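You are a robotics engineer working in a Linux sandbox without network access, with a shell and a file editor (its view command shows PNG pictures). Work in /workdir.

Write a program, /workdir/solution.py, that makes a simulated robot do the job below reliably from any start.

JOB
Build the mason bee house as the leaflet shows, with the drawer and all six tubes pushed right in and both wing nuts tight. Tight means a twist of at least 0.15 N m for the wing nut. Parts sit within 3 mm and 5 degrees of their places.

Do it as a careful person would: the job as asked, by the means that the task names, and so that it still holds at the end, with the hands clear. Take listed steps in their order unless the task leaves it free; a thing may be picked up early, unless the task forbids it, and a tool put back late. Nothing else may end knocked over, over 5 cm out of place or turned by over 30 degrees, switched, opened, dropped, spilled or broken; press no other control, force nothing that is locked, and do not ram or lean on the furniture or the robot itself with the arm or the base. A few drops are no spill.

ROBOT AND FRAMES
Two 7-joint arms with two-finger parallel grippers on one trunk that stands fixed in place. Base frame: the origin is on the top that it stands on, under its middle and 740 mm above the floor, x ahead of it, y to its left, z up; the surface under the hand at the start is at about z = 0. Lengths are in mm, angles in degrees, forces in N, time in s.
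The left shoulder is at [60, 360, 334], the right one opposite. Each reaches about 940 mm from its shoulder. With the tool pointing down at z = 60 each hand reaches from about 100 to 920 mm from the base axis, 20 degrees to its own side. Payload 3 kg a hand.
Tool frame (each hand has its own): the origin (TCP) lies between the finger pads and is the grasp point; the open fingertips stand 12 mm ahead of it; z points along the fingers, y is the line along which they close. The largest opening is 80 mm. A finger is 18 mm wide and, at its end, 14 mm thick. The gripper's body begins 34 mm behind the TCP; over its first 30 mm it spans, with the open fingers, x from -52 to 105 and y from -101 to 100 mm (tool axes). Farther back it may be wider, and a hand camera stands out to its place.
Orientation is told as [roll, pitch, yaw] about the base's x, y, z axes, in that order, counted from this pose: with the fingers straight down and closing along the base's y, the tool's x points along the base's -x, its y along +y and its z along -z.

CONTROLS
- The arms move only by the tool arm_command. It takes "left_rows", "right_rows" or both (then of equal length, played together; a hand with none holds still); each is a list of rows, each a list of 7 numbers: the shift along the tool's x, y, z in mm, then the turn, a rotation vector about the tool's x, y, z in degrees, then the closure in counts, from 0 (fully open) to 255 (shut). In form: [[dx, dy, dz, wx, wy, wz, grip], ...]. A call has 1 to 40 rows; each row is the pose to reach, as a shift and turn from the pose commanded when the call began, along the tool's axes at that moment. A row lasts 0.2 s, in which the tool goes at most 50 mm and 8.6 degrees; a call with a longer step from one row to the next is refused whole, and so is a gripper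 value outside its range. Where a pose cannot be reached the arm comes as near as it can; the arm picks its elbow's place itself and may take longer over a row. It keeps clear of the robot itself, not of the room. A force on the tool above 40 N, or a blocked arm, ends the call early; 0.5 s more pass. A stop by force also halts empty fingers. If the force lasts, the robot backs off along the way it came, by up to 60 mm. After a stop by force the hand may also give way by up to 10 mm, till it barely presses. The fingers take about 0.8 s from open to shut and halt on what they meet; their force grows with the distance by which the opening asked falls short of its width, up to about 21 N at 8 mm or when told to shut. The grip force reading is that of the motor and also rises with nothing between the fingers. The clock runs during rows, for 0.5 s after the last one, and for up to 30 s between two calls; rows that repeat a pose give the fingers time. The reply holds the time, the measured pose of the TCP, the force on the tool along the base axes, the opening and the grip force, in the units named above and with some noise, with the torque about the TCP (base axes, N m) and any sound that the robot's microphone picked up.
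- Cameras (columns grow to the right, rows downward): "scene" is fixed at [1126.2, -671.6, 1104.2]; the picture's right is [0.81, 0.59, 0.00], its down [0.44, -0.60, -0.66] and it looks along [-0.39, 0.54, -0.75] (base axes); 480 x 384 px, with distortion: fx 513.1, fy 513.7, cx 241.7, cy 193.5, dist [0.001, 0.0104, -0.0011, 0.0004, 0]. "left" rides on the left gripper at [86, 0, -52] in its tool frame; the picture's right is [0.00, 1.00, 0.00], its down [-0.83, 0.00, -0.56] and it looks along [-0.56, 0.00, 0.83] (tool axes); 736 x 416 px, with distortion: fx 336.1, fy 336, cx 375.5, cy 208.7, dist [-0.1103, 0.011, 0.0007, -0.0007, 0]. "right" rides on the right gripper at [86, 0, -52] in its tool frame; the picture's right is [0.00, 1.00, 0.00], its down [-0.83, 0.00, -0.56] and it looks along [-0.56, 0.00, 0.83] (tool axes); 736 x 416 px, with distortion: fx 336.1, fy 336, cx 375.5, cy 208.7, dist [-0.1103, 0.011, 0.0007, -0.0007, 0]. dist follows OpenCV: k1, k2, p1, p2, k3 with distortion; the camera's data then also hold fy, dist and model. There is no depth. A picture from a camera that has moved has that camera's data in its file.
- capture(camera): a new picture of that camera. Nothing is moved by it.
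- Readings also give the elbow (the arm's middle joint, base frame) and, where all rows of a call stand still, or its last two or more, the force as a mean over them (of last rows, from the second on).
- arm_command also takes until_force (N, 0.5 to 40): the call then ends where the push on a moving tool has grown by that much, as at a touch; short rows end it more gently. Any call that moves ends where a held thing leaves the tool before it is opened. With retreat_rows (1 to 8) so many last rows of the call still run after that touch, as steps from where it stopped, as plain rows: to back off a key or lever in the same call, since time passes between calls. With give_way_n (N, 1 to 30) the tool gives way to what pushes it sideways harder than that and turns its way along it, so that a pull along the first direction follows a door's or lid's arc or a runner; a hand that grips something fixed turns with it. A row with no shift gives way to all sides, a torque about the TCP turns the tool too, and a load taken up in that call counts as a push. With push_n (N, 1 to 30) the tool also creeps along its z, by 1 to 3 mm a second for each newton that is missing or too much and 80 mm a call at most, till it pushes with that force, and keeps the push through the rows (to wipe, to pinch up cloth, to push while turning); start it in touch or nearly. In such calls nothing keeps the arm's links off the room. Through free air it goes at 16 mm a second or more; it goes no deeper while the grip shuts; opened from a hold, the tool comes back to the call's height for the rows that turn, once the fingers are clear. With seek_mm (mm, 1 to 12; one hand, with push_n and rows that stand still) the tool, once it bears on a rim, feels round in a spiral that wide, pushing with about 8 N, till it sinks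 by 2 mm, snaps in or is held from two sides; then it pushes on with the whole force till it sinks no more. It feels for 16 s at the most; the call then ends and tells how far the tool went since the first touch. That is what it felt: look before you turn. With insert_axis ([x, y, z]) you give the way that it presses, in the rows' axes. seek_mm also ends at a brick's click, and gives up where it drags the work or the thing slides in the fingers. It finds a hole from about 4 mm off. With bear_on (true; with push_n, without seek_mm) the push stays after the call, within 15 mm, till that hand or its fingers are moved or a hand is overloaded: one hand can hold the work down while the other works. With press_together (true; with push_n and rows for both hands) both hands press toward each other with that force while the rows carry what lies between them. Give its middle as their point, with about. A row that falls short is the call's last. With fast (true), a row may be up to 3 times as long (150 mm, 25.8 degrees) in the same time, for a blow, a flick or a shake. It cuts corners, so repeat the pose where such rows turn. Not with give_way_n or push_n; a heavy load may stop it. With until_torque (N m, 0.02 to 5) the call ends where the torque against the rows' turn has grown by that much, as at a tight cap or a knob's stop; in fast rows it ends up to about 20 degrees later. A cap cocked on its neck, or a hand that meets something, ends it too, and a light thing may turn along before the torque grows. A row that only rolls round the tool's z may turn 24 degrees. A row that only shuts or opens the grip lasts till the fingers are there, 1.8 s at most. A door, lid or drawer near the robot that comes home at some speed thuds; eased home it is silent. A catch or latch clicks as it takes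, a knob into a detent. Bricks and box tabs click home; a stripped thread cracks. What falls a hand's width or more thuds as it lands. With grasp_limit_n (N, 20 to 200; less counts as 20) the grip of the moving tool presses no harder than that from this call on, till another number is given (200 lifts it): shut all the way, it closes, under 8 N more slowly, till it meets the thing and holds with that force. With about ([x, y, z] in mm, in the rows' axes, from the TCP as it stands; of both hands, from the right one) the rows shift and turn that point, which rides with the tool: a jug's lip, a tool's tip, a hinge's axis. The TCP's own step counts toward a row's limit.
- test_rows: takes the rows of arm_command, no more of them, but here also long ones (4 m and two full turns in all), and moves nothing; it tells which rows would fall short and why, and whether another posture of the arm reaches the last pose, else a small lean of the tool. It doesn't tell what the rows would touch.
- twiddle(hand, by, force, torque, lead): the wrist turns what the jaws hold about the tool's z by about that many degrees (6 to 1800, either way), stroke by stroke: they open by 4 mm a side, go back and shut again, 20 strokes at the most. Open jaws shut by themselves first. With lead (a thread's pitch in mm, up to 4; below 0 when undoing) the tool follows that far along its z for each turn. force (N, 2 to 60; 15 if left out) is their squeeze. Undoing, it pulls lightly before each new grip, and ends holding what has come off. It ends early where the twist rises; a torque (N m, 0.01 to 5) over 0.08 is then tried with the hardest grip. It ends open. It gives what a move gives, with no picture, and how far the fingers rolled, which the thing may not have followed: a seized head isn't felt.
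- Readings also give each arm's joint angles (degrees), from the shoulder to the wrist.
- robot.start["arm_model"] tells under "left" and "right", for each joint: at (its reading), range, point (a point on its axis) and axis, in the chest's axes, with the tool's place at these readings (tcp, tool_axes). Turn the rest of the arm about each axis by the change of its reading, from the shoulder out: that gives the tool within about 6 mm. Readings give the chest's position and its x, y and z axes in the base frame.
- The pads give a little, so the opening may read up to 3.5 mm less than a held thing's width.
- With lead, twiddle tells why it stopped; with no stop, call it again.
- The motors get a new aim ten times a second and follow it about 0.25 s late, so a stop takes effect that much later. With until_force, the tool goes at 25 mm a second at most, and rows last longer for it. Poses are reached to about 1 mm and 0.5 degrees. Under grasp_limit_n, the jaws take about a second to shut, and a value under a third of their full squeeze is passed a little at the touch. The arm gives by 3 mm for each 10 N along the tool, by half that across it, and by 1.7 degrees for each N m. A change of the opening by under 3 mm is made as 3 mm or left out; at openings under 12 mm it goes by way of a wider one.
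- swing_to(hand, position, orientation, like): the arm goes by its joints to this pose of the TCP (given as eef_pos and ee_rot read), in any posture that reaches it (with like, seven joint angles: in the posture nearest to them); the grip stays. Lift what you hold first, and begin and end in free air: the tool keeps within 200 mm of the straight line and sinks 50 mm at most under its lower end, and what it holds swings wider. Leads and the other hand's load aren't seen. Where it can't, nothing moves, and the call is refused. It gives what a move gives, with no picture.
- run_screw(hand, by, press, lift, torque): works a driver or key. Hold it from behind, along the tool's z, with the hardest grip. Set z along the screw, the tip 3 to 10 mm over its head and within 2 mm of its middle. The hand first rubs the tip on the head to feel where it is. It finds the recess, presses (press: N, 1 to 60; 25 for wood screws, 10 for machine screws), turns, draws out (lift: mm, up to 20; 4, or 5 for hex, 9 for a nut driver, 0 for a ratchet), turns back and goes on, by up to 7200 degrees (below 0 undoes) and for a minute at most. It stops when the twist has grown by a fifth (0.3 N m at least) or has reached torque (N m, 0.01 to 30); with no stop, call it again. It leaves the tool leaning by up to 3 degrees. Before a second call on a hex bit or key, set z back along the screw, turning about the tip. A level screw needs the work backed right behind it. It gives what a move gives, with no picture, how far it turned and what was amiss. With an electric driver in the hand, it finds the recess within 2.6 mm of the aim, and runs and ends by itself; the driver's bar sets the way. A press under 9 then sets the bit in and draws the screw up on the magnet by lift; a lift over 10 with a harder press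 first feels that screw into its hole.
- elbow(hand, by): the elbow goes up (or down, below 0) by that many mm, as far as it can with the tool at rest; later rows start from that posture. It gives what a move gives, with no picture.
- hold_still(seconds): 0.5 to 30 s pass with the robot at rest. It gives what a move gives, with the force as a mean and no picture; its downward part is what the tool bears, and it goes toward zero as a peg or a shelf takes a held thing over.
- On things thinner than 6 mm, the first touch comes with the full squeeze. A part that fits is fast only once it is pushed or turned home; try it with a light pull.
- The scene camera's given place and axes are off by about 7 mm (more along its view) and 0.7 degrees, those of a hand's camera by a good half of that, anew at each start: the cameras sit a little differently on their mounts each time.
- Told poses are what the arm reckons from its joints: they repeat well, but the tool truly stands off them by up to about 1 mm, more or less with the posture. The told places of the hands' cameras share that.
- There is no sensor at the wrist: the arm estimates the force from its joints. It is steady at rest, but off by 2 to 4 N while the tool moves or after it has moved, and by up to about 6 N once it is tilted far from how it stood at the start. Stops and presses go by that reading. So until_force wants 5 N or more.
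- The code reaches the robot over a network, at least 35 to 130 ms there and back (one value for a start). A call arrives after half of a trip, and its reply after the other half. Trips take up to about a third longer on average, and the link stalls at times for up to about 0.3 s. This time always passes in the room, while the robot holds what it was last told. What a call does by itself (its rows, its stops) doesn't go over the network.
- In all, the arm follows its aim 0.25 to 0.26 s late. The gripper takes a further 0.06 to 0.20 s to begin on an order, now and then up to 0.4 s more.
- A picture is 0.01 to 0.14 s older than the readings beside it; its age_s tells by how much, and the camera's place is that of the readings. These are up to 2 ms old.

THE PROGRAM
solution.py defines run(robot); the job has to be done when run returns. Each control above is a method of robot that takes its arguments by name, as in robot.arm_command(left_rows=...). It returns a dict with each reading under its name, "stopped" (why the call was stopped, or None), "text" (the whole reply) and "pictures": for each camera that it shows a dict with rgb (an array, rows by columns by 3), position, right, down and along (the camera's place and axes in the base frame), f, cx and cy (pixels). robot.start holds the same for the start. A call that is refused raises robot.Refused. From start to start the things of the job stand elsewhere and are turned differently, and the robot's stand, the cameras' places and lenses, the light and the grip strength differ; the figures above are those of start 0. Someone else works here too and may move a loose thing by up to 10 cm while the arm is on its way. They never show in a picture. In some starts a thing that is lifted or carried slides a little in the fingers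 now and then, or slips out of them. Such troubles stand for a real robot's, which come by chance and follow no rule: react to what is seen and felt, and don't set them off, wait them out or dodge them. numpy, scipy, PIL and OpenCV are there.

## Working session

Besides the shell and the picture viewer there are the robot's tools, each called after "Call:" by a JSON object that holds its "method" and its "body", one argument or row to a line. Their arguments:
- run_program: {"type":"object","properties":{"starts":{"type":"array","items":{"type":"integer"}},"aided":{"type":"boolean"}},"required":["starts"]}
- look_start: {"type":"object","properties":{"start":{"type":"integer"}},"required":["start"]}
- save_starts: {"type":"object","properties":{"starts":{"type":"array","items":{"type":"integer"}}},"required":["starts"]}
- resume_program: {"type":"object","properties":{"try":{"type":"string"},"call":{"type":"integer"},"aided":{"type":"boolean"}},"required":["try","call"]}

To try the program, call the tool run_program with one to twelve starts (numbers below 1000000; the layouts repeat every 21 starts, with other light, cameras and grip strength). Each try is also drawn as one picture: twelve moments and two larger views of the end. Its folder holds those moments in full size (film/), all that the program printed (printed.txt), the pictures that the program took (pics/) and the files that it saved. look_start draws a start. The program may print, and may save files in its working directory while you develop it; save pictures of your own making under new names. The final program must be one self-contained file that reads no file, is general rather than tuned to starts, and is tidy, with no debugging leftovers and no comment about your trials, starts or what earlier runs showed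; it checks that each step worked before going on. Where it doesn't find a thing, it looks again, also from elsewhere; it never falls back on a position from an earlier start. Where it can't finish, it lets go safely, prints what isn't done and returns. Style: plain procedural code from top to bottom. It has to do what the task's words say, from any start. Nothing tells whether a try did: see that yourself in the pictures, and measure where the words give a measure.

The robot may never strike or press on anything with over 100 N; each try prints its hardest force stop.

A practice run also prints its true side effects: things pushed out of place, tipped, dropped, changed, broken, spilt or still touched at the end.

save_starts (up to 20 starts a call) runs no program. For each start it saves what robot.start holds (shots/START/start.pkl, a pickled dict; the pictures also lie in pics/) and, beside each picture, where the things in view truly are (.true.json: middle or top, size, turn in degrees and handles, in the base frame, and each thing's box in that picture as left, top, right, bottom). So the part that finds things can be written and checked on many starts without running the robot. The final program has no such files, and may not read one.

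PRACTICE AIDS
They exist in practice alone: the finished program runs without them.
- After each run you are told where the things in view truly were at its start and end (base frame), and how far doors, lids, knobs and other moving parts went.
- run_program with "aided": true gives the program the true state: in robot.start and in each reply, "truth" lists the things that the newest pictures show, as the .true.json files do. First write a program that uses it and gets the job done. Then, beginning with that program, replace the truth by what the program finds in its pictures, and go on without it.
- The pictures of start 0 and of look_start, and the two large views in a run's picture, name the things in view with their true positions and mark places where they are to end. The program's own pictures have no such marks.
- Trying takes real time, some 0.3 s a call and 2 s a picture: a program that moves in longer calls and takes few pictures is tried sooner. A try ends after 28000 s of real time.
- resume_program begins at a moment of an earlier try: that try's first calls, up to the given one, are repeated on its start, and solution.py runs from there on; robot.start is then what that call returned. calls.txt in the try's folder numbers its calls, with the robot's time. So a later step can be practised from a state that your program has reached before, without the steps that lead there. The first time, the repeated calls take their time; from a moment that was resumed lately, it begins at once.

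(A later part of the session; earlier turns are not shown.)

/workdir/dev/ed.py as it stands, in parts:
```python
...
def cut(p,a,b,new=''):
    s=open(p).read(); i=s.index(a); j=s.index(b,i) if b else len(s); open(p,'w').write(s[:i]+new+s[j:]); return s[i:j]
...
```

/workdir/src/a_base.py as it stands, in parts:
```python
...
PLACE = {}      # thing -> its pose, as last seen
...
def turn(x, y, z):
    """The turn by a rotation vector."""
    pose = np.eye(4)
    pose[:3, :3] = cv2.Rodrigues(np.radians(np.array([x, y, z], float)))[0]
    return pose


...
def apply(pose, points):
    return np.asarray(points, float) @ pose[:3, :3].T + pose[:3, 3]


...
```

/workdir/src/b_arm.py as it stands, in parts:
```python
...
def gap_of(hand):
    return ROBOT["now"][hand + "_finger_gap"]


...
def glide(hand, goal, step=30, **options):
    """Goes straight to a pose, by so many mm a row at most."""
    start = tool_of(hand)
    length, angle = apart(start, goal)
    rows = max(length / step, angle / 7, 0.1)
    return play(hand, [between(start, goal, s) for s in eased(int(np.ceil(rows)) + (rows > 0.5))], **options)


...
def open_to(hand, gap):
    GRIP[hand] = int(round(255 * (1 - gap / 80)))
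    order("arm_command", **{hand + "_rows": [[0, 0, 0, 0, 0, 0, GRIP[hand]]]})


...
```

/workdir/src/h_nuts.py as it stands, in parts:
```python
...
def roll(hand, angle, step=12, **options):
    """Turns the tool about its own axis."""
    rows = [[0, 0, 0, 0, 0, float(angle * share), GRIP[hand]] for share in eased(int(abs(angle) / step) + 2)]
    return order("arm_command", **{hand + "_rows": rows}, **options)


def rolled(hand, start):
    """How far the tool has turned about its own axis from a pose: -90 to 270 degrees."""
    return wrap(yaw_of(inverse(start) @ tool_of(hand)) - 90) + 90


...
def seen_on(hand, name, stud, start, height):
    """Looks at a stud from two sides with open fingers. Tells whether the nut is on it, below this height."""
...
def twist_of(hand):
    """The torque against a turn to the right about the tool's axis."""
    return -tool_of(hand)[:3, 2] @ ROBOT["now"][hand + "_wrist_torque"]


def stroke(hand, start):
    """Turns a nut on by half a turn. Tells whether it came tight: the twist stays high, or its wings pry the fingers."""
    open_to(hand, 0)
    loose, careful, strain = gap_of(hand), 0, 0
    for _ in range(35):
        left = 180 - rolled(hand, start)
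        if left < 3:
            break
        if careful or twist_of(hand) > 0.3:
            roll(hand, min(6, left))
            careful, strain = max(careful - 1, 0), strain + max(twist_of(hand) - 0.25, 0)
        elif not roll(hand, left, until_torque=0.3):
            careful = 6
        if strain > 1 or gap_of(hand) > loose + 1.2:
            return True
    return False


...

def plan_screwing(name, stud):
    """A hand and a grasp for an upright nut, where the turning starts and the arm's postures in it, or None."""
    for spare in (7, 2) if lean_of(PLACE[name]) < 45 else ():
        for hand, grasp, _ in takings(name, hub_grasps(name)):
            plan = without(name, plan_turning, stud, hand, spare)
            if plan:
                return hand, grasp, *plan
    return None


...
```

```bash
cd /workdir && cat src/f_look.py src/g_hand.py
```

```text
# ---------------------------------------------------------------- looking round

AREA = (430, 0), (370, 560)
OVERVIEW = (470, 230, 180), (480, 200, 90), (480, 170, -90)
SECOND_OVERVIEW = (380, 330, 180), (420, 60, 135), (560, 260, 135)
# how a load may have slid: along the tool's x and z, and turned about its y
SLIDES = (0, 0, 0), (0, 6, 0), (0, 0, 10), (0, 0, -10), (6, 0, 0), (-6, 0, 0), (0, 0, 22), (0, 0, -22)


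def overviews(spots):
    """Views of the whole table. Each free hand takes its camera to the spots on its own side."""
    views = []
    for hand, side in zip(HANDS, (1, -1)):
        if not busy(hand):
            open_to(hand, 80)
            for x, y, heading in spots:
                pose = aimed(heading * side, 24)
                pose[:3, 3] = (x, y * side, 440) - pose[:3, :3] @ CAMERA[:3, 3]
                if travel(hand, pose):
                    views.append(look(hand))
            park(hand)
    return views


def in_sight(spot, tool):
    """Whether no tall thing stands between a hand's camera and the ground round a spot."""
    points = np.array([spot + (x, y, 0) for x in (-15, 15) for y in (-15, 15)])
    eye = (tool @ CAMERA)[:3, 3]
    return not any(hidden(apply(inverse(PLACE[n]), points), apply(inverse(PLACE[n]), eye), shape_of(n)["solid"], 0).any()
                   for n in ("shell", "roof", "block", "leaflet") if n in PLACE)


def views_round(spot, distance=380, count=3):
    """Views of a spot from several sides, taken by a free hand."""
    views = []
    for hand in sorted(HANDS, key=lambda h: np.linalg.norm(ROBOT[h]["points"][0] - spot)):
        if busy(hand) or len(views) > 1:
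            continue
        open_to(hand, 80)
        for farther, lean in ((0, 0), (40, -15), (110, -25)):
            for heading in (180, 60, -60, 120, -120, 0):
                pose = view_pose(aimed(heading, lean), spot, distance + farther)
                if (len(views) < count and all(apart(pose, view["tool"])[1] > 50 for view in views)
                        and in_sight(spot, pose) and passable(hand, [pose], 80, room=15) and travel(hand, pose)):
                    views.append(look(hand))
    return views


def search(name, views, centre, reach):
    """Finds a thing in the views at hand, else from nearer by, else in new views of the whole table."""
    if views:
        if find(views, name, centre, reach):
            return True
        centre = candidates(views, name, centre, reach, 1)[0][0][:2, 3]
    if find(views_round(np.r_[centre, 30]), name, centre, (170, 170)):
        return True
    return find(overviews(OVERVIEW + SECOND_OVERVIEW), name, *AREA)


def nut_near(name, spot, reach=14):
    """Looks from nearby whether a nut stands or lies near a spot."""
    views = views_round(spot + (0, 0, 8), 190, 2)
    return bool(views) and nut_at(views, name, spot, reach, (0, 4, 8) if spot[2] > 20 and reach < 50 else (0,))


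def nut_among(name, views, centre, reach):
    """Looks for a nut at the most striking spots in some views."""
    return bool(views) and any(nut_near(name, spot) for spot in nut_spots(views, centre, reach, 3))


def find_again(name):
    """Looks for a thing where it last was, then farther and farther away."""
    if name not in NUTS:
        return search(name, [], middle_of(name)[:2], None)
    if name in PLACE:
        spot = np.r_[middle_of(name)[:2], floor_of(name)]
        del PLACE[name]
        if (nut_near(name, spot, 25) or spot[2] > 20 and nut_near(name, apply(PLACE["roof"], (0, 0, 10)), 100)
                or nut_among(name, views_round(spot * (1, 1, 0)), spot[:2], (170, 170))):
            return True
    return nut_among(name, overviews(OVERVIEW + SECOND_OVERVIEW), *AREA)


def survey():
    """Finds everything on the table, and how the cameras sit on their mounts."""
    views = overviews(OVERVIEW)
    for hand in HANDS:
        WHITE[hand] = table_tint([view for view in views if view["hand"] == hand])
    for name in ("shell", "roof", "block", "drawer"):
        PLACE[name] = candidates(views, name, *AREA, 1)[0][0]
    PLACE.update(adjust(views, PLACE, (5, 5, 2, 2, 2, 3), (12, 12, 8, 5, 3, 2, 2), HANDS))
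    PLACE.update(adjust(views, PLACE, (5, 5, 2, 2, 2, 3), (8, 8, 5, 3, 2, 2), HANDS, pads=True))
    if not all(search(name, views, *AREA) for name in ("leaflet", "shell", "roof", "guard", "block", "drawer", *TUBES)):
        return False
    tubes = np.mean([middle_of(name) for name in TUBES], 0)
    if not (search("tube board", views, tubes[:2], (110, 110))
            and search("roof board", views, middle_of("guard")[:2], (190, 190))):
        return False
    if apply(inverse(PLACE["tube board"]), tubes)[1] > 0:
        PLACE["tube board"] = PLACE["tube board"] @ turn(0, 0, 180)
    PLACE["rack"], PLACE["stand"] = PLACE["tube board"], PLACE["guard"]
    SLOTS.extend(sorted((PLACE[name] for name in TUBES), key=lambda at: -apart(at, PLACE["shell"])[0]))
    PLACE.update(zip(TUBES, SLOTS))
    for name in NUTS:
        nut_among(name, views, *AREA)
    return True


def front_view(hand, distance=230):
    """A view down on the house's front, by this hand if it can get there, or None."""
    target = apply(PLACE["shell"], (0, -70, 70))
    for turns in (((90, 58), (90, 45)), ((-90, 15), (0, 25), (180, 25))):
        for viewer in (hand, other(hand)):
            for heading, lean in turns:
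                pose = view_pose(PLACE["shell"] @ aimed(heading, lean), target, distance)
                if not busy(viewer) and passable(viewer, [pose], gap_of(viewer), room=12) and travel(viewer, pose):
                    return look(viewer)
    return None


def still_there(view, name):
    """Tells whether a thing shows about where it is thought to be, and notes its exact pose."""
    if name in NUTS:
        return nut_at([view], name, np.r_[middle_of(name)[:2], floor_of(name)], 7, enough=0.1)
    before, tilt = (levelled(name), 0.03) if name == "shell" else (PLACE[name], 0.3)

    def rated(start, reaches):
        pose = adjust([view], {name: start}, (10, 10, 0.3, tilt, tilt, 10), reaches)[name]
        score = alignment(view, *shown_edges(view, name, pose), np.zeros((1, 3)), 0.7)[0]
        return score - 0.006 * apart(before, pose)[0], pose

    score, pose = rated(before, (12, 8, 5, 3, 2, 2))
    if score < 0.62 or apart(before, pose)[0] > 3:
        fits = [rated(start, (5, 3, 2, 2)) for start in sweep(view, name, before)]
        score, pose = max([(score, pose), *fits], key=lambda entry: entry[0])
    if score < 0.27 or agreement([view], name, pose) < 0.45:
        return False
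    put(name, pose)
    return True


def check_house(hand):
    """Notes where the house stands now, looking for it if need be. Gives a view of its front, or None."""
    top = "roof" if "roof" in FITTED else "shell"
    for _ in range(2):
        view = front_view(hand)
        if view and still_there(view, top):
            return view
        if not find_again(top):
            break
    return None


def still_held(view, freedom=(3, 3, 3, 3, 3, 3)):
    """Tells whether the hand's load shows in its fingers, and notes how it sits there.

    A tube's far end is out of sight, so the tube is taken to be pitched as before unless it has clearly drooped.
    """
    name, grasp = HELD[view["hand"]]
    fits = []
    for x, z, tilt in SLIDES[:1] if name in NUTS else SLIDES:
        start = view["tool"] @ shift(x, 0, z) @ turn(0, tilt, 0) @ grasp
        fits.append(fit([view], name, start, freedom, (5, 3, 2, 2) if name in NUTS else (12, 8, 5, 3, 2, 2)))
        if fits[-1][1] > 0.75:
            break
    pose, score = max(fits, key=lambda entry: entry[1])
    if name in TUBES and abs(apply(inverse(view["tool"] @ grasp) @ pose, (0, 60, 0))[2]) < 3.2:
        pose = fit([view], name, view["tool"] @ grasp, (3, 3, 0.01, 0.01, 3, 3), (5, 3, 2, 2))[0]
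    if score > 0.45:
        HELD[view["hand"]] = name, inverse(view["tool"]) @ pose
    return score > 0.45


def short_of_home(view, name, home):
    """How far a part in the house is from its home along its way in, or None if it doesn't show there."""
    way = way_in(name)
    freedom = (*(0.6 + 2.4 * np.abs(way)), 0.3, 0.3, 0.3) if way[1] else (1.5, 1.5, 3, 2, 2, 1)
    starts = [PLACE["shell"] @ home @ shift(*-out * way) for out in range(0, 46 if way[1] else 23, 3)]
    pose, score = max((fit([view], name, start, freedom, (4, 2, 2)) for start in starts), key=lambda f: f[1])
    if score < 0.5:
        return None
    PLACE[name] = pose
    corners = shape_of(name)["skin"]
    return ((corners - apply(inverse(PLACE["shell"] @ home) @ pose, corners)) @ way).max()


# ---------------------------------------------------------------- handling

def take(hand, name, grasp):
    """Takes hold of a thing, after a last look from just above it."""
    local, width, opening = grasp
    open_to(hand, opening)
    if not travel(hand, raised(PLACE[name] @ local, 55)) or not still_there(look(hand), name):
        return False
    goal = PLACE[name] @ local
    if not passable(hand, [raised(goal, 28), goal], opening, (name,), 1, 0.5):
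        return False
    settle(hand, raised(goal, 28))
    low = name in NUTS and lean_of(PLACE[name]) > 45
    glide(hand, raised(goal, 2 * low), 4, until_force=12)
    if arrived(hand, raised(goal, 2 * low), 2.5):
        if low:
            glide(hand, raised(goal, -7), 1, until_force=7)
        open_to(hand, 0)
        if width - 5 < gap_of(hand) < opening - 4:
            TAKEN[hand] = tool_of(hand), opening
            HELD[hand] = name, inverse(tool_of(hand)) @ PLACE.pop(name)
            return True
        open_to(hand, opening)
    glide(hand, raised(goal, 55))
    return False


def carried(hand, pose):
    """The tool's pose that gives its load this pose."""
    return pose @ inverse(HELD[hand][1])


def let_go(hand, opening):
    """Opens the fingers and lifts them clear."""
    name, grasp = HELD.pop(hand)
    put(name, tool_of(hand) @ grasp)
    open_to(hand, opening)
    tool = tool_of(hand)
    glide(hand, shift(*-25 * PLACE[name][:3, 1]) @ tool if name in TUBES else raised(tool, 45), 15)


def move(name, goal, hand, grasp, lift):
    """Lifts a thing a little and sets it down at another pose."""
    if not take(hand, name, grasp):
        return False
    inside = {part: PLACE.pop(part) for part in FITTED if name == "shell"}
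    glide(hand, raised(tool_of(hand), lift + 3), 8)
    start, end = tool_of(hand), raised(carried(hand, goal), lift + 3)
    length, angle = apart(start, end)
    fine = play(hand, [between(start, end, share) for share in eased(int(max(length / 15, angle / 5)) + 2)])
    glide(hand, raised(tool_of(hand), -lift - 3), 4, until_force=15)
    PLACE.update(inside)
    let_go(hand, grasp[2])
    if fine:
        put(name, goal)
    return still_there(look(hand), name) and fine


def arrange(name, need):
    """Moves a thing, if it has to be moved for a need to be met."""
    for spare in (6, 4, 3):
        if need(spare):
            return True
        plan = plan_place(name, need)
        if plan is None or all(np.less(apart(PLACE[name], plan[0]), (4, 3))):
            break
        if not move(name, *plan) and not find_again(name):
            return False
    return bool(need(3))


def aim(hand, slack):
    """Takes a look at the load and the shell. Tells whether both show, and the load has slid by less than the slack."""
    name, before = HELD[hand]
    view = look(hand)
    if not still_held(view) or name != "roof" and not still_there(view, "shell"):
        return False
    if name in TUBES:
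        put("shell", levelled("shell"))
    points = shape_of(name)["skin"]
    return np.linalg.norm(apply(before, points) - apply(HELD[hand][1], points), axis=1).max() < slack


def line_up(hand, name, home):
    """Takes the load to the start of its way in, after a look from above that. Tells whether it can go on."""
    if not (travel(hand, carried(hand, raised(way_of(name, home)[0], 22))) and holds(hand) and aim(hand, np.inf)):
        return False
    tools = [carried(hand, pose) for pose in way_of(name, home)]
    return passable(hand, tools, TAKEN[hand][1], ("shell",), 1, 1) and glide(hand, tools[0], 8)


def depth_of(hand, home):
    """How far the hand's load has entered the house."""
    name, grasp = HELD[hand]
    return (inverse(on_way(name, home, 0)) @ tool_of(hand) @ grasp)[:3, 3] @ way_in(name)


def enter(hand, name, home, nudge):
    """Takes the load along its way into the house. Tells whether it got to where it is let go."""
    if not (settle(hand, carried(hand, on_way(name, home, -5) @ nudge)) and aim(hand, 7)
            and settle(hand, carried(hand, on_way(name, home, -4) @ nudge))
            and glide(hand, carried(hand, on_way(name, home, 8) @ nudge), 1.6, until_force=7)
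            and aim(hand, 7) and depth_of(hand, home) > 5):
        return False
    end = carried(hand, way_of(name, home)[1] @ between(np.eye(4), nudge, 0.5))
    glide(hand, end, 5, until_force=12)
    return apart(tool_of(hand), end)[0] < 16


def bring(hand, name, home):
    """Brings the load into the house, trying a little aside where it doesn't enter."""
    way = way_in(name)
    for x, y in ((0, 0), (0, 0), (0, 1), (0, -1), (1, 0), (-1, 0)):
        if not line_up(hand, name, home):
            break
        if enter(hand, name, home, shift(*(np.cross((1, 0, 0), way) * y + (x, 0, 0)) * (1.4 if way[1] else 0.8))):
            return True
        back = max(depth_of(hand, home), -10) + (40 if name in TUBES else 16)
        glide(hand, shift(*-back * on_way(name, home, 0)[:3, :3] @ way) @ tool_of(hand), 6)
        if not holds(hand):
            break
    return False


def holds(hand):
    """Whether the hand still has its load. If not, it is noted as lying below, and the hand goes up."""
    if hand in HELD and gap_of(hand) < 1.5:
        name, grasp = HELD.pop(hand)
        pose = tool_of(hand) @ grasp
        roofed = "roof" in FITTED and (np.abs(apply(inverse(PLACE["roof"]), pose[:3, 3])[:2]) < 95).all()
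        put(name, flat(*pose[:2, 3], PLACE["roof"][2, 3] + 10 if roofed else ground_at(pose[:3, 3]), yaw_of(pose)))
        glide(hand, raised(tool_of(hand), 80), 15)
    return hand in HELD


def put_back(hand):
    """Sets a load that the hand still has down where it was taken."""
    if holds(hand):
        tool, opening = TAKEN[hand]
        if not travel(hand, raised(tool, 45)) and park(hand):
            travel(hand, raised(tool, 45))
        if holds(hand):
            glide(hand, raised(tool_of(hand), tool[2, 3] - tool_of(hand)[2, 3]), 3, until_force=8)
            let_go(hand, opening)


def build_in(name, home):
    """Takes a part and brings it into the house. Gives the hand that did it, or None."""
    for _ in range(7):
        if not any(arrange(thing, lambda spare: plan_part(name, home, max(spare - 4, 2))) for thing in (name, "shell")):
            if not (arrange("shell", lambda spare: any(takings(name, moving_grasps(name)))) and find_again(name)):
                return None
            continue
        hand, grasp, PLACE[name] = best_plan(name, home)
        if name == "roof" and not check_house(hand):
            return None
        if take(hand, name, grasp):
            glide(hand, raised(tool_of(hand), 30), 8)
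            for again in (True, False):
                if holds(hand) and still_held(look(hand)) and bring(hand, name, home):
                    let_go(hand, grasp[2])
                    if kind_of(name) not in PUSHES or still_there(look(hand), name):
                        return hand
                if not (again and holds(hand) and park(hand) and check_house(other(hand))):
                    break
            put_back(hand)
        if hand in HELD:
            return None
        if fell_in(hand, name, home):
            return hand
        if not find_again(name):
            return None
    return None


def fell_in(hand, name, home):
    """Whether a part that was lost next to its place in the house is there."""
    if np.linalg.norm(middle_of(name)[:2] - apply(PLACE["shell"] @ home, shape_of(name)["middle"])[:2]) > 60:
        return False
    stood = PLACE.pop(name)
    view = check_house(hand)
    if view and short_of_home(view, name, home) is not None:
        return True
    PLACE[name] = stood
    return False


def back_up(hand, home, postures):
    """Sets a hand's shut fingers behind the shell, if there is room for that."""
    pose = plan_backing(hand, home, postures)
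    if pose is not None:
        open_to(hand, 0)
        if travel(hand, pose @ shift(0, 0, -25)):
            HOLDING.add(hand)
            glide(hand, pose, 5, until_force=8)


def release(hand):
    if hand in HOLDING:
        glide(hand, tool_of(hand) @ shift(0, 0, -35), 8)
        HOLDING.remove(hand)


def push_in(hand, name, home, force):
    """Pushes a part in with shut fingers; for a firm push the other hand backs the house. Gives how far short it stays."""
    plan = plan_push(name, home, (hand, other(hand))) or plan_push(name, home, spare=2)
    if plan is None:
        return None
    hand, goal = plan
    way = (PLACE["shell"] @ home)[:3, 1]
    out = max((PLACE["shell"] @ home)[:3, 3] @ way - PLACE[name][:3, 3] @ way, 0)
    open_to(hand, 0)
    if not travel(hand, shift(*-way * (out + 10)) @ goal):
        return None
    if force > 15:
        back_up(other(hand), home, [joints_of(hand), solve(hand, goal, spare=2)])
    glide(hand, shift(*way * (1.5 + 0.75 * force * busy(other(hand)))) @ goal, 2, until_force=force)
    view = look(hand)
    PLACE[name] = PLACE["shell"] @ home
    seen = still_there(view, "shell")
    short = PUSHES[kind_of(name)][0][1] - apply(inverse(PLACE["shell"] @ home) @ view["tool"], FINGER_EDGE[:3, 3])[1]
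    PLACE[name] = PLACE["shell"] @ home @ shift(0, -max(short, 0), 0)
    glide(hand, shift(*-way * 30) @ tool_of(hand), 8)
    release(other(hand))
    return short if seen and (force <= 15 or check_house(hand)) else None


def press_down(hand, name, force):
    """Presses on the top of a part with shut fingers."""
    top = PLACE[name] @ shift(0, 0, shape_of(name)["high"][2] + 12)
    for heading in range(0, 360, 45):
        pose = top @ aimed(heading, 0)
        if passable(hand, [raised(pose, 30), raised(pose, 2)], 0, (name,)):
            open_to(hand, 0)
            if travel(hand, raised(pose, 15)):
                glide(hand, raised(pose, -25), 2, until_force=force)
                glide(hand, raised(tool_of(hand), 40))
            return


def seat(hand, name, home):
    """Brings a part in the house home and checks that, by where the push on it ends or by sight."""
    for force in (12, 24, 30, 30):
        if kind_of(name) in PUSHES:
            short = push_in(hand, name, home, force)
        else:
            if force > 15:
                press_down(hand, name, force)
            view = look(hand) if name == "roof" else check_house(hand)
            short = view and short_of_home(view, name, home)
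        if short is None:
            check_house(hand)
        elif short < SLACK[kind_of(name)]:
            seen = inverse(PLACE["shell"]) @ PLACE[name]
            FITTED[name] = flat(*seen[:2, 3], home[2, 3], yaw_of(seen)) if name == "block" else home
            put("shell", PLACE["shell"])
            return True
    return False


def install(name, home):
    hand = build_in(name, home)
    return bool(hand) and seat(hand, name, home)
```

```bash
cd /workdir && cat dev/hooks.py dev/main.py dev/rep.sh dev/mocks.sh dev/ed.py dev/build.sh; ls dev runs | head -150
```

```text
import pickle, time, glob, json, os
LOG=[]
_make_view=make_view
def make_view(hand,picture,tool,gap):
    LOG.append(dict(hand=hand,picture={k:v for k,v in picture.items() if k!='rgb'},png=cv2.imencode('.png',picture['rgb'])[1],tool=tool,gap=gap,place={k:v.copy() for k,v in PLACE.items()},held=dict(HELD),mount=dict(MOUNT),white=dict(WHITE),fitted=dict(FITTED),t=ROBOT['now']['time_s'],joints={k:joints_of(k) for k in HANDS}))
    v=_make_view(hand,picture,tool,gap); v['id']=len(LOG)-1
    return v
STATES={}; CALLS=[0]
class Counting:
    def __init__(s,r): s.r=r; s.Refused=r.Refused
    def __getattr__(s,k):
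        f=getattr(s.r,k)
        def g(**a):
            CALLS[0]+=1
            try: return f(**a)
            except s.Refused as e: REFUSED[0]=str(e)[:300]; raise
        return g
def mark(tag):
    STATES[round(ROBOT['now']['time_s'],1)]=pickle.dumps((tag,GRIP,MOUNT,WHITE,PLACE,HELD,FITTED,HOLDING,TAKEN,SLOTS,{h:ROBOT[h] for h in HANDS},CALLS[0]))
    print(f"MARK {tag} call={CALLS[0]} t={ROBOT['now']['time_s']}")
def dump():
    for l in LOG:
        if 'rgb' in l['picture']:
            l['picture']=dict(l['picture']); l['png']=cv2.imencode('.png',l['picture'].pop('rgb'))[1]
    pickle.dump(LOG,open('log.pkl','wb')); pickle.dump(STATES,open('states.pkl','wb'))
def begin0(robot):
    ROBOT.update(robot=Counting(robot),now=robot.start)
    t=round(robot.start['time_s'],1)
    if t>1:
        for f in sorted(glob.glob('/workdir/runs/*/states.pkl'))[::-1]:
            S=pickle.load(open(f,'rb')); k=[k for k in S if abs(k-t)<0.6]
            if k:
                tag,*ds,slots,arms,CALLS[0]=pickle.loads(S[k[0]]); SLOTS.extend(slots)
                for a,b in zip((GRIP,MOUNT,WHITE,PLACE,HELD,FITTED,HOLDING,TAKEN),ds): a.update(b)
                ROBOT.update(arms); print('resumed',tag,f); return tag
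        print('NO STATE',t); raise SystemExit
    for h in HANDS: ROBOT[h]=read_arm(robot.start,h); ROBOT[h]['parked']=solve(h,PARKED[h]); GRIP[h]=0; MOUNT[h]=np.eye(4)
def show(p): return f"({p[0,3]:.1f},{p[1,3]:.1f},{p[2,3]:.1f}|{' '.join(f'{a:.1f}' for a in Rotation.from_matrix(p[:3,:3]).as_euler('xyz',degrees=True))})"
def brief(h,tag=''):
    r=ROBOT['now']
    print(tag,r[h+'_eef_pos'],r[h+'_ee_rot'],'F',r[h+'_ft_force'],'T',r[h+'_wrist_torque'],'gap',r[h+'_finger_gap'],[l[:260] for l in r['text'].split('\n') if l and not l.startswith(('left','right','chest','time','stops so'))])
_order=order; MOVES=open('moves.txt','w'); REFUSED=['']
def order(control,**a):
    ok=_order(control,**a)
    if control!='hold_still':
        h=a.get('hand') or ('left' if 'left_rows' in a else 'right'); r=ROBOT['now']
        MOVES.write(f"c{CALLS[0]} {control[:5]} {h[0]} {ok} {r[h+'_eef_pos']} {r[h+'_ee_rot']} q{np.round(r[h+'_joint angles']).astype(int).tolist()} F{r[h+'_ft_force']} g{r[h+'_finger_gap']} {np.round(a['like']).astype(int).tolist() if 'like' in a else ''} {[l[:200] for l in r['text'].split(chr(10)) if l and not l.startswith(('left','right','chest','time','stops so'))] if ok is not None else REFUSED[0]}\n"); MOVES.flush()
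    if not ok:
        h=a.get('hand') or ('left' if 'left_rows' in a else 'right'); r=ROBOT['now']
        print(f"  STOP c{CALLS[0]} {h} {r[h+'_eef_pos']} F{r[h+'_ft_force']}",str(r['stopped']).split('):')[-1][:34])
    return ok
def _wrap_fit(f,held):
    def g(view,*a):
        get=lambda: HELD[view['hand']][1] if held else PLACE[a[0]]
        b=get().copy(); ok=f(view,*a); n=HELD[view['hand']][0] if held else a[0]
        print(f"  v{view['id']} {'held ' if held else ''}{n} {'' if ok else 'LOST'}{show(inverse(b)@get())} {agreement([view],n,view['tool']@get() if held else get()):.2f}")
        return ok
    return g
still_there=_wrap_fit(still_there,False); still_held=_wrap_fit(still_held,True)
def _trace(name,only_fail=False):
    f=globals()[name]
    def g(*a,**k):
        r=f(*a,**k)
        if not only_fail or not r: print(f"{name}({','.join(x for x in a if isinstance(x,str))}) -> {bool(r)} c{CALLS[0]}")
        return r
    globals()[name]=g
for _n in ('find_again','move','press_down','enter','set_on','turn_down','seen_on','turn_on','fell_in','stand_up'): _trace(_n)
_nut_at=nut_at
def nut_at(views,name,spot,reach,*a):
    ok=_nut_at(views,name,spot,reach,*a)
    print(f"  v{views[0]['id']}-{views[-1]['id']} {name} r{reach}",f"{show(PLACE[name])} {nut_scores(views,name,PLACE[name],np.zeros((1,3)))[0]:.2f} {agreement(views,name,PLACE[name]):.2f}" if ok else f'NONE {np.round(spot)}')
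    return ok
for _n in ('take','travel','find','survey','check_house','arrange','line_up','bring','drawer_home'): _trace(_n,True)
_steady=steady
def steady(h,*a):
    _steady(h,*a); print('steady',h,h in HOLDING,f"c{CALLS[0]}")
_put_back=put_back
def put_back(h):
    if h in HELD: print('put_back',h,HELD[h][0],f"c{CALLS[0]}")
    _put_back(h)
import traceback
_roll=roll
def roll(hand,angle,step=12,**o):
    ok=_roll(hand,angle,step,**o); r=ROBOT['now']
    if GRIP[hand]==255: print(f"   roll {angle:.0f} {'' if ok else 'STOP'} z{r[hand+'_eef_pos'][2]} T{twist_of(hand):.2f} gap {gap_of(hand)}",[l[:80] for l in r['text'].split('\n') if 'sound' in l] or '')
    return ok
def _val(name):
    f=globals()[name]
    def g(*a,**k):
        r=f(*a,**k); print(f"{name}({','.join(x for x in a if isinstance(x,str))}) = {r if r is None else round(float(r),1)} c{CALLS[0]}"); return r
    globals()[name]=g
_val('short_of_home')
_val('push_in')
_pb=plan_backing
def plan_backing(h,p,*a):
    r=_pb(h,p,*a)
    if len(a)==1: print('backing',h,r is not None and show(inverse(PLACE['shell'])@r))
    return r
_holds=holds
def holds(h):
    n=HELD.get(h); r=_holds(h)
    if n and not r: print('DROPPED',n[0],show(PLACE[n[0]]),CALLS[0])
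    return r
_plan_place=plan_place
def plan_place(name,need):
    t=time.process_time(); r=_plan_place(name,need); print(f"plan_place {name} {show(PLACE[name])} ->",r and f"{show(r[0])} {r[1]} lift {r[3]}",'%.0fs'%(time.process_time()-t)); return r
import sys
class Tee:
    def __init__(s): s.f=open('full.txt','w'); s.o=sys.stdout
    def write(s,t): s.f.write(t); s.f.flush()
    def flush(s): pass
def run(robot):
    tee=sys.stdout=Tee(); t0=time.process_time()
    parts = ["drawer", "block", *TUBES, "guard", "roof", *NUTS]
    try:
        tag=begin0(robot)
        if tag and tag!='survey': parts=parts[parts.index(tag)+1:]
        if tag or survey():
            if not tag: mark('survey')
            while parts and step(parts[0]):
                mark(parts.pop(0))
        for hand in HANDS:
            release(hand); put_back(hand)
        for hand in HANDS: park(hand)
    except Exception:
        e=traceback.format_exc(); print(e); tee.o.write(e[-400:])
    finally:
        sys.stdout=tee.o; dump()
    print("Not done: " + ", ".join(parts) if parts else "built.", 'cpu %.0f'%(time.process_time()-t0))
#!/bin/bash
# usage: rep.sh run  -> one-line-per-event summary
for d in /workdir/runs/$1_start*; do echo "== $(basename $d) $(tail -n 1 $d/printed.txt)"; grep -n "Traceback\|Error\|plan_place.*None\|STOP\|False\|DROP\|LOST\|NONE\|put_back" $d/full.txt | grep -v "roll \|put_back(left) -> False c[0-9]*$\|put_back(right) -> False c[0-9]*$" | cut -c1-${2:-110} | head -n ${3:-14}; grep -h "leant\|thud\|crack" $d/moves.txt | sed 's/\[.*g[0-9.]* //' | cut -c1-140 | head -n 4; done
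#!/bin/bash
# usage: mocks.sh EVENTS start...
ev=$1; shift; rm -f /tmp/mock.txt
printf '%s\n' "$@" | xargs -P 2 -I{} sh -c "python /workdir/dev/mock.py $ev {} >> /tmp/mock.txt 2>&1"
sort -n /tmp/mock.txt | sed 's/The bee house is built\./OK/; s/plan_place//g' | cut -c1-${W:-420}
def sub(p,a,b):
    s=open(p).read(); assert s.count(a)==1,(p,a[:60],s.count(a)); open(p,'w').write(s.replace(a,b))
def cut(p,a,b,new=''):
    s=open(p).read(); i=s.index(a); j=s.index(b,i) if b else len(s); open(p,'w').write(s[:i]+new+s[j:]); return s[i:j]
A,B,C,D,P,F,G,H,Z=['/workdir/src/'+n+'.py' for n in 'a_base b_arm c_eye d_find e_plan f_look g_hand h_nuts z_run'.split()]
#!/bin/bash
# usage: build.sh [tail files]
cd /workdir; cat src/[a-z]_*.py "$@" > solution.py; python3 -c "import ast;ast.parse(open('solution.py').read())"
dev:
base0.py
build.sh
crops.py
dims.pkl
dims.py
dims2.py
ed.py
hooks.py
lib.py
m3.py
m4.py
main.py
mock.py
mocks.sh
o_nut.py
o_nut2.py
o_nut3.py
o_nutcrops.py
o_nutv.py
o_pads.py
o_plan.py
o_plan2.py
o_roll.py
o_shell.py
o_spread.py
o_still.py
o_tube.py
o_why.py
rep.sh
sheet.py
t1.py
t2.py
t3.py
t4.py
t5.py
t6.py
t7.py
t8.py
t9.py
t_survey.py
truth.py
vis0.py
zoom.py

runs:
002_start20
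004_start0
005_start15
006_start15
007_start1
007_start12
007_start18
007_start9
008_start9
009_start10
009_start9
010_start10
011_start10
012_start10
013_start10
014_start10
015_start4
016_start4
017_start4
018_start4
019_start4
020_start4
021_start4
022_start4
023_start4
024_start4
025_start4
026_start4
027_start4
028_start4
029_start11
029_start14
029_start16
029_start2
029_start29
029_start7
030_start4
031_start4
032_start4
033_start31
033_start42
033_start46
034_start31
034_start42
034_start46
035_start31
035_start44
035_start46
036_start31
036_start44
036_start46
036_start47
037_start31
038_start31
038_start44
038_start46
038_start47
039_start100
039_start101
039_start102
039_start103
039_start104
039_start105
039_start106
039_start107
040_start108
040_start109
040_start110
040_start111
040_start112
040_start113
040_start121
040_start123
```

```bash
cd /workdir && for s in 109 110 111; do echo "== $s"; grep -n "roll \|seen_on\|turn_down\|set_on\|MARK nut" runs/040_start$s/full.txt | cut -c1-90 | awk '{printf "%s | ", $0} NR%4==0{print ""}' | sed 's/[0-9]*:   roll//g'; echo; done | cut -c1-220 | head -120
```

```text
== 109
 180  z165.8 T0.34 gap 12.7  | 173:set_on(right) -> True c713 | 175:seen_on(right,nut 1) -> True c719 |  180  z164.7 T0.04 gap 12.7  | 
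 180  z164.7 T0.25 gap 12.7  |  180 STOP z164.4 T0.35 gap 12.7  |  6  z164.4 T0.28 gap 12.7  |  6  z164.4 T0.32 gap 12.7  | 
 6  z164.4 T0.24 gap 12.7  |  6  z164.4 T0.03 gap 12.7  |  6  z164.3 T0.21 gap 12.7  |  6  z164.3 T0.21 gap 12.7  | 
 132  z163.9 T0.15 gap 12.7  |  180  z163.2 T0.17 gap 12.7  |  180  z164.0 T0.27 gap 12.7  |  180  z162.8 T0.21 gap 12.7  | 
 180  z162.4 T0.24 gap 12.5  |  180  z161.9 T0.17 gap 12.5  |  180  z161.3 T0.22 gap 12.5  |  6  z161.9 T0.26 gap 12.5  | 
 174  z161.4 T0.25 gap 12.2  |  180  z162.5 T0.24 gap 11.8  |  6  z161.6 T0.29 gap 12.0  |  174 STOP z161.6 T0.34 gap 12.2  | 
 6  z161.6 T0.49 gap 12.2  |  6  z161.6 T0.53 gap 12.2  |  6  z161.6 T0.51 gap 12.2  |  6  z161.9 T0.83 gap 12.5  | 
204:seen_on(right,nut 1) -> True c797 | 205:turn_down(right,nut 1) -> True c797 | 207:MARK nut 1 call=805 t=1129.3 |  180  z166.8 T0.28 gap 12.7  | 
219:set_on(right) -> True c859 | 221:seen_on(right,nut 2) -> True c865 |  180  z165.4 T0.37 gap 12.7  |  180 STOP z164.6 T0.32 gap 12.7  | 
 6  z164.6 T0.35 gap 12.7  |  6  z164.6 T0.35 gap 12.7  |  6  z164.6 T0.41 gap 12.7  |  6  z164.6 T0.32 gap 12.7  | 
 6  z164.5 T0.47 gap 12.7  |  6  z164.5 T0.23 gap 12.7  |  12 STOP z164.5 T0.43 gap 12.7  |  180  z164.2 T0.07 gap 12.7  | 
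 180  z162.9 T0.22 gap 12.7  |  180  z163.6 T0.32 gap 12.5  |  6  z163.1 T0.44 gap 12.5  |  6  z163.1 T0.32 gap 12.5  | 
 6  z163.1 T0.37 gap 12.5  |  6  z163.1 T0.26 gap 12.5  |  156  z162.9 T0.30 gap 12.5  |  6  z162.3 T0.38 gap 12.5  | 
 6  z162.3 T0.28 gap 12.5  |  168  z162.0 T0.34 gap 12.0  |  180  z162.2 T0.35 gap 12.0  |  6  z161.6 T0.29 gap 12.0  | 
 174  z161.2 T0.46 gap 12.0  |  180 STOP z161.4 T0.38 gap 12.0  |  6  z161.4 T0.23 gap 12.0  |  6  z161.4 T0.36 gap 12.0  | 
 6  z161.4 T0.20 gap 12.0  |  6  z161.4 T0.37 gap 12.0  |  6  z161.4 T0.28 gap 12.0  |  6  z161.2 T0.42 gap 12.0  | 
 6  z161.1 T0.33 gap 12.0  |  6  z161.1 T0.36 gap 12.0  |  6  z161.1 T0.46 gap 12.0  |  6  z161.1 T0.34 gap 12.0  | 
 6  z161.1 T0.36 gap 12.0  |  6  z161.1 T0.33 gap 12.0  |  6  z161.1 T0.34 gap 12.0  |  6  z161.1 T0.49 gap 12.0  | 
264:seen_on(right,nut 2) -> True c952 | 265:turn_down(right,nut 2) -> True c952 | 267:MARK nut 2 call=961 t=1376.6 | 
== 110
 180  z166.2 T0.04 gap 13.0  | 175:set_on(right) -> True c720 | 177:seen_on(right,nut 1) -> True c726 |  180  z165.7 T-0.06 gap 13.0  | 
 180  z164.9 T-0.04 gap 13.0  |  180  z164.4 T0.03 gap 13.0  |  180  z164.0 T-0.15 gap 13.0  |  180  z163.2 T-0.06 gap 13.0  | 
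 180  z162.9 T0.07 gap 13.0  |  180  z163.2 T-0.16 gap 13.0  |  180  z163.0 T-0.10 gap 12.7  |  180  z161.6 T-0.01 gap 12.7  | 
 180  z161.2 T-0.15 gap 12.7  |  180  z161.6 T-0.12 gap 12.2  |  180 STOP z161.9 T-0.03 gap 12.2  |  6  z161.9 T0.06 gap 12.2  | 
 6  z161.9 T0.21 gap 12.4  |  6  z161.9 T0.17 gap 12.7  |  6  z161.9 T0.51 gap 13.0  |  6  z161.9 T0.43 gap 14.3  | 
197:seen_on(right,nut 1) -> True c796 | 198:turn_down(right,nut 1) -> True c796 | 200:MARK nut 1 call=804 t=1192.8 |  180  z166.1 T-0.03 gap 13.0  | 
220:set_on(right) -> True c889 | 222:seen_on(right,nut 2) -> True c895 |  180  z165.2 T0.15 gap 13.0  |  180  z164.7 T-0.05 gap 12.7  | 
 180  z165.1 T0.00 gap 12.7  |  180  z164.0 T0.08 gap 12.7  |  180  z163.9 T-0.03 gap 12.7  |  180  z162.5 T0.06 gap 12.7  | 
 180  z162.2 T0.10 gap 12.7  |  180  z162.1 T-0.12 gap 12.7  |  180  z161.2 T-0.18 gap 12.2  |  180  z160.9 T-0.11 gap 12.2  | 
 180  z161.2 T-0.08 gap 12.2  |  180 STOP z160.8 T0.04 gap 12.2  |  6  z160.8 T0.24 gap 12.2  |  6  z160.8 T0.17 gap 12.4  | 
 6  z160.8 T0.29 gap 12.4  |  6  z160.8 T0.36 gap 13.0  |  6  z160.8 T0.52 gap 13.2  |  6  z160.8 T0.65 gap 13.2  | 
 6  z160.8 T0.53 gap 14.6  | 244:seen_on(right,nut 2) -> True c967 | 245:turn_down(right,nut 2) -> True c967 | 247:MARK nut 2 call=975 t=1514.8 | 

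== 111
 180  z164.7 T0.11 gap 12.9  | 196:set_on(right) -> True c818 | 198:seen_on(right,nut 1) -> True c824 |  180 STOP z164.8 T0.09 gap 12.9  | 
 6  z164.8 T0.09 gap 12.9  |  6  z164.7 T-0.04 gap 12.9  |  6  z164.7 T-0.03 gap 12.9  |  6  z164.7 T0.06 gap 12.9  | 
 6  z164.7 T-0.02 gap 12.9  |  6  z164.7 T-0.03 gap 12.9  |  108  z164.4 T0.10 gap 12.9  |  180  z164.4 T-0.22 gap 12.6  | 
 180  z163.4 T0.01 gap 12.6  |  180  z163.1 T0.09 gap 12.6  |  180  z162.3 T0.15 gap 12.6  |  180  z161.7 T0.03 gap 12.6  | 
 180  z161.6 T-0.02 gap 12.6  |  180 STOP z161.1 T0.28 gap 12.2  |  6  z161.1 T0.07 gap 12.2  |  6  z161.0 T0.07 gap 12.2  | 
 6  z161.0 T-0.01 gap 12.2  |  6  z161.0 T-0.04 gap 12.2  |  6  z161.0 T-0.04 gap 12.2  |  6  z161.0 T-0.06 gap 12.2  | 
 39  z160.9 T0.16 gap 12.2  |  180  z160.9 T-0.02 gap 12.2  |  180  z160.3 T-0.00 gap 12.2  |  180  z160.8 T-0.15 gap 12.2  | 
 180 STOP z161.5 T0.03 gap 11.9  |  6  z161.5 T0.05 gap 11.9  |  6  z161.5 T0.19 gap 11.9  |  6  z161.5 T0.41 gap 11.9  | 
 6  z161.5 T0.37 gap 12.2  |  6  z161.7 T0.51 gap 12.6  |  6  z161.7 T0.49 gap 12.9  |  6  z161.7 T0.47 gap 12.9  | 
 6  z161.7 T0.46 gap 12.9  | 237:seen_on(right,nut 1) -> True c911 | 238:turn_down(right,nut 1) -> True c911 | 240:MARK nut 1 call=919 t=1318.0 | 
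 180  z164.7 T-0.19 gap 12.6  | 260:set_on(right) -> True c1011 | 262:seen_on(right,nut 2) -> True c1017 |  180 STOP z164.2 T-0.04 gap 12.6  | 
 4  z164.2 T-0.09 gap 12.6  |  180  z163.9 T-0.11 gap 12.6  |  180 STOP z163.2 T0.11 gap 12.6  |  6  z163.2 T0.04 gap 12.6  | 
 6  z163.2 T0.09 gap 12.6  |  6  z163.2 T0.06 gap 12.6  |  6  z163.2 T0.09 gap 12.6  |  6  z163.1 T0.06 gap 12.6  | 
 6  z163.1 T0.09 gap 12.6  |  93  z163.0 T-0.07 gap 12.6  |  180  z162.2 T-0.03 gap 12.6  |  180  z162.2 T0.05 gap 12.2  | 
 180  z161.9 T0.03 gap 12.2  |  180  z161.3 T0.10 gap 12.2  |  180  z161.4 T0.09 gap 12.2  |  180 STOP z160.6 T-0.02 gap 12.2  | 
 6  z160.6 T-0.02 gap 12.2  |  6  z160.6 T0.12 gap 12.2  |  6  z160.6 T0.10 gap 12.2  |  6  z160.6 T0.03 gap 12.2  | 
 180  z159.6 T-0.06 gap 12.2  |  180  z160.2 T0.01 gap 12.2  |  180 STOP z160.7 T-0.03 gap 12.2  |  6  z160.7 T-0.01 gap 12.2  | 
 6  z160.7 T0.31 gap 12.2  |  6  z160.7 T0.40 gap 12.9  |  6  z160.7 T0.55 gap 12.9  |  6  z160.7 T0.54 gap 12.9  | 
 6  z160.7 T0.55 gap 12.9  | 298:seen_on(right,nut 2) -> True c1100 | 299:turn_down(right,nut 2) -> True c1100 | 301:MARK nut 2 call=1108 t=1650.5 | 
```

```bash
cd /workdir && cat > /tmp/e1.py <<'EOF'
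import sys; sys.path.insert(0,'/workdir/dev')
from ed import *
cut(H,'def stroke(hand, start):','def plan_screwing','''def strain_of(twists):
    """By how much the latest twists together have been clearly above the usual one."""
    return np.cumsum(np.array(twists[::-1]) - np.median(twists) - 0.2).max()


def stroke(hand, start, twists):
    """Turns a nut on by half a turn. Tells whether it came tight: the twist stays high, or its wings pry the fingers."""
    open_to(hand, 0)
    loose, careful = gap_of(hand), 1
    for _ in range(35):
        left = 180 - rolled(hand, start)
        if left < 3:
            break
        if careful or strain_of(twists) > 0:
            roll(hand, min(6, left))
            careful = max(careful - 1, 0)
        elif not roll(hand, left, until_torque=0.3):
            careful = 5
        twists.append(twist_of(hand))
        if strain_of(twists) > 0.6 or gap_of(hand) > loose + 1.2:
            return True
    return False


def turn_down(hand, name, stud, start):
    """Turns a nut that sits on a stud down till it is tight. Turns of the open fingers first show what no twist reads as."""
    if not seen_on(hand, name, stud, start, 9):
        return False
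    twists = []
    for _ in range(7):
        roll(hand, 6)
        twists.append(twist_of(hand))
    start, top = start.copy(), apply(PLACE["roof"], stud[:3, 3])[2]
    for count in range(20):
        start[:3, 3] = *PLACE[name][:2, 3], top + max(15, 19 - count / 2)
        roll(hand, -rolled(hand, start), 20)
        glide(hand, start)
        tight = stroke(hand, start, twists)
        open_to(hand, 42)
        if tight:
            return seen_on(hand, name, stud, start, 2)
    return False


''')
EOF
python /tmp/e1.py; sed -i 's/if GRIP\[hand\]==255: print(f"   roll/if GRIP[hand]==255 or angle==6: print(f"   roll/' dev/hooks.py; grep -n "torque\|twist" dev/mock.py | head -20; wc -l dev/mock.py
```

```text
22:        r[h+'_joint angles']=Q[h].tolist(); r[h+'_finger_gap']=GAP[h]; r[h+'_wrist_torque']=[0,0,0]
185 dev/mock.py
```

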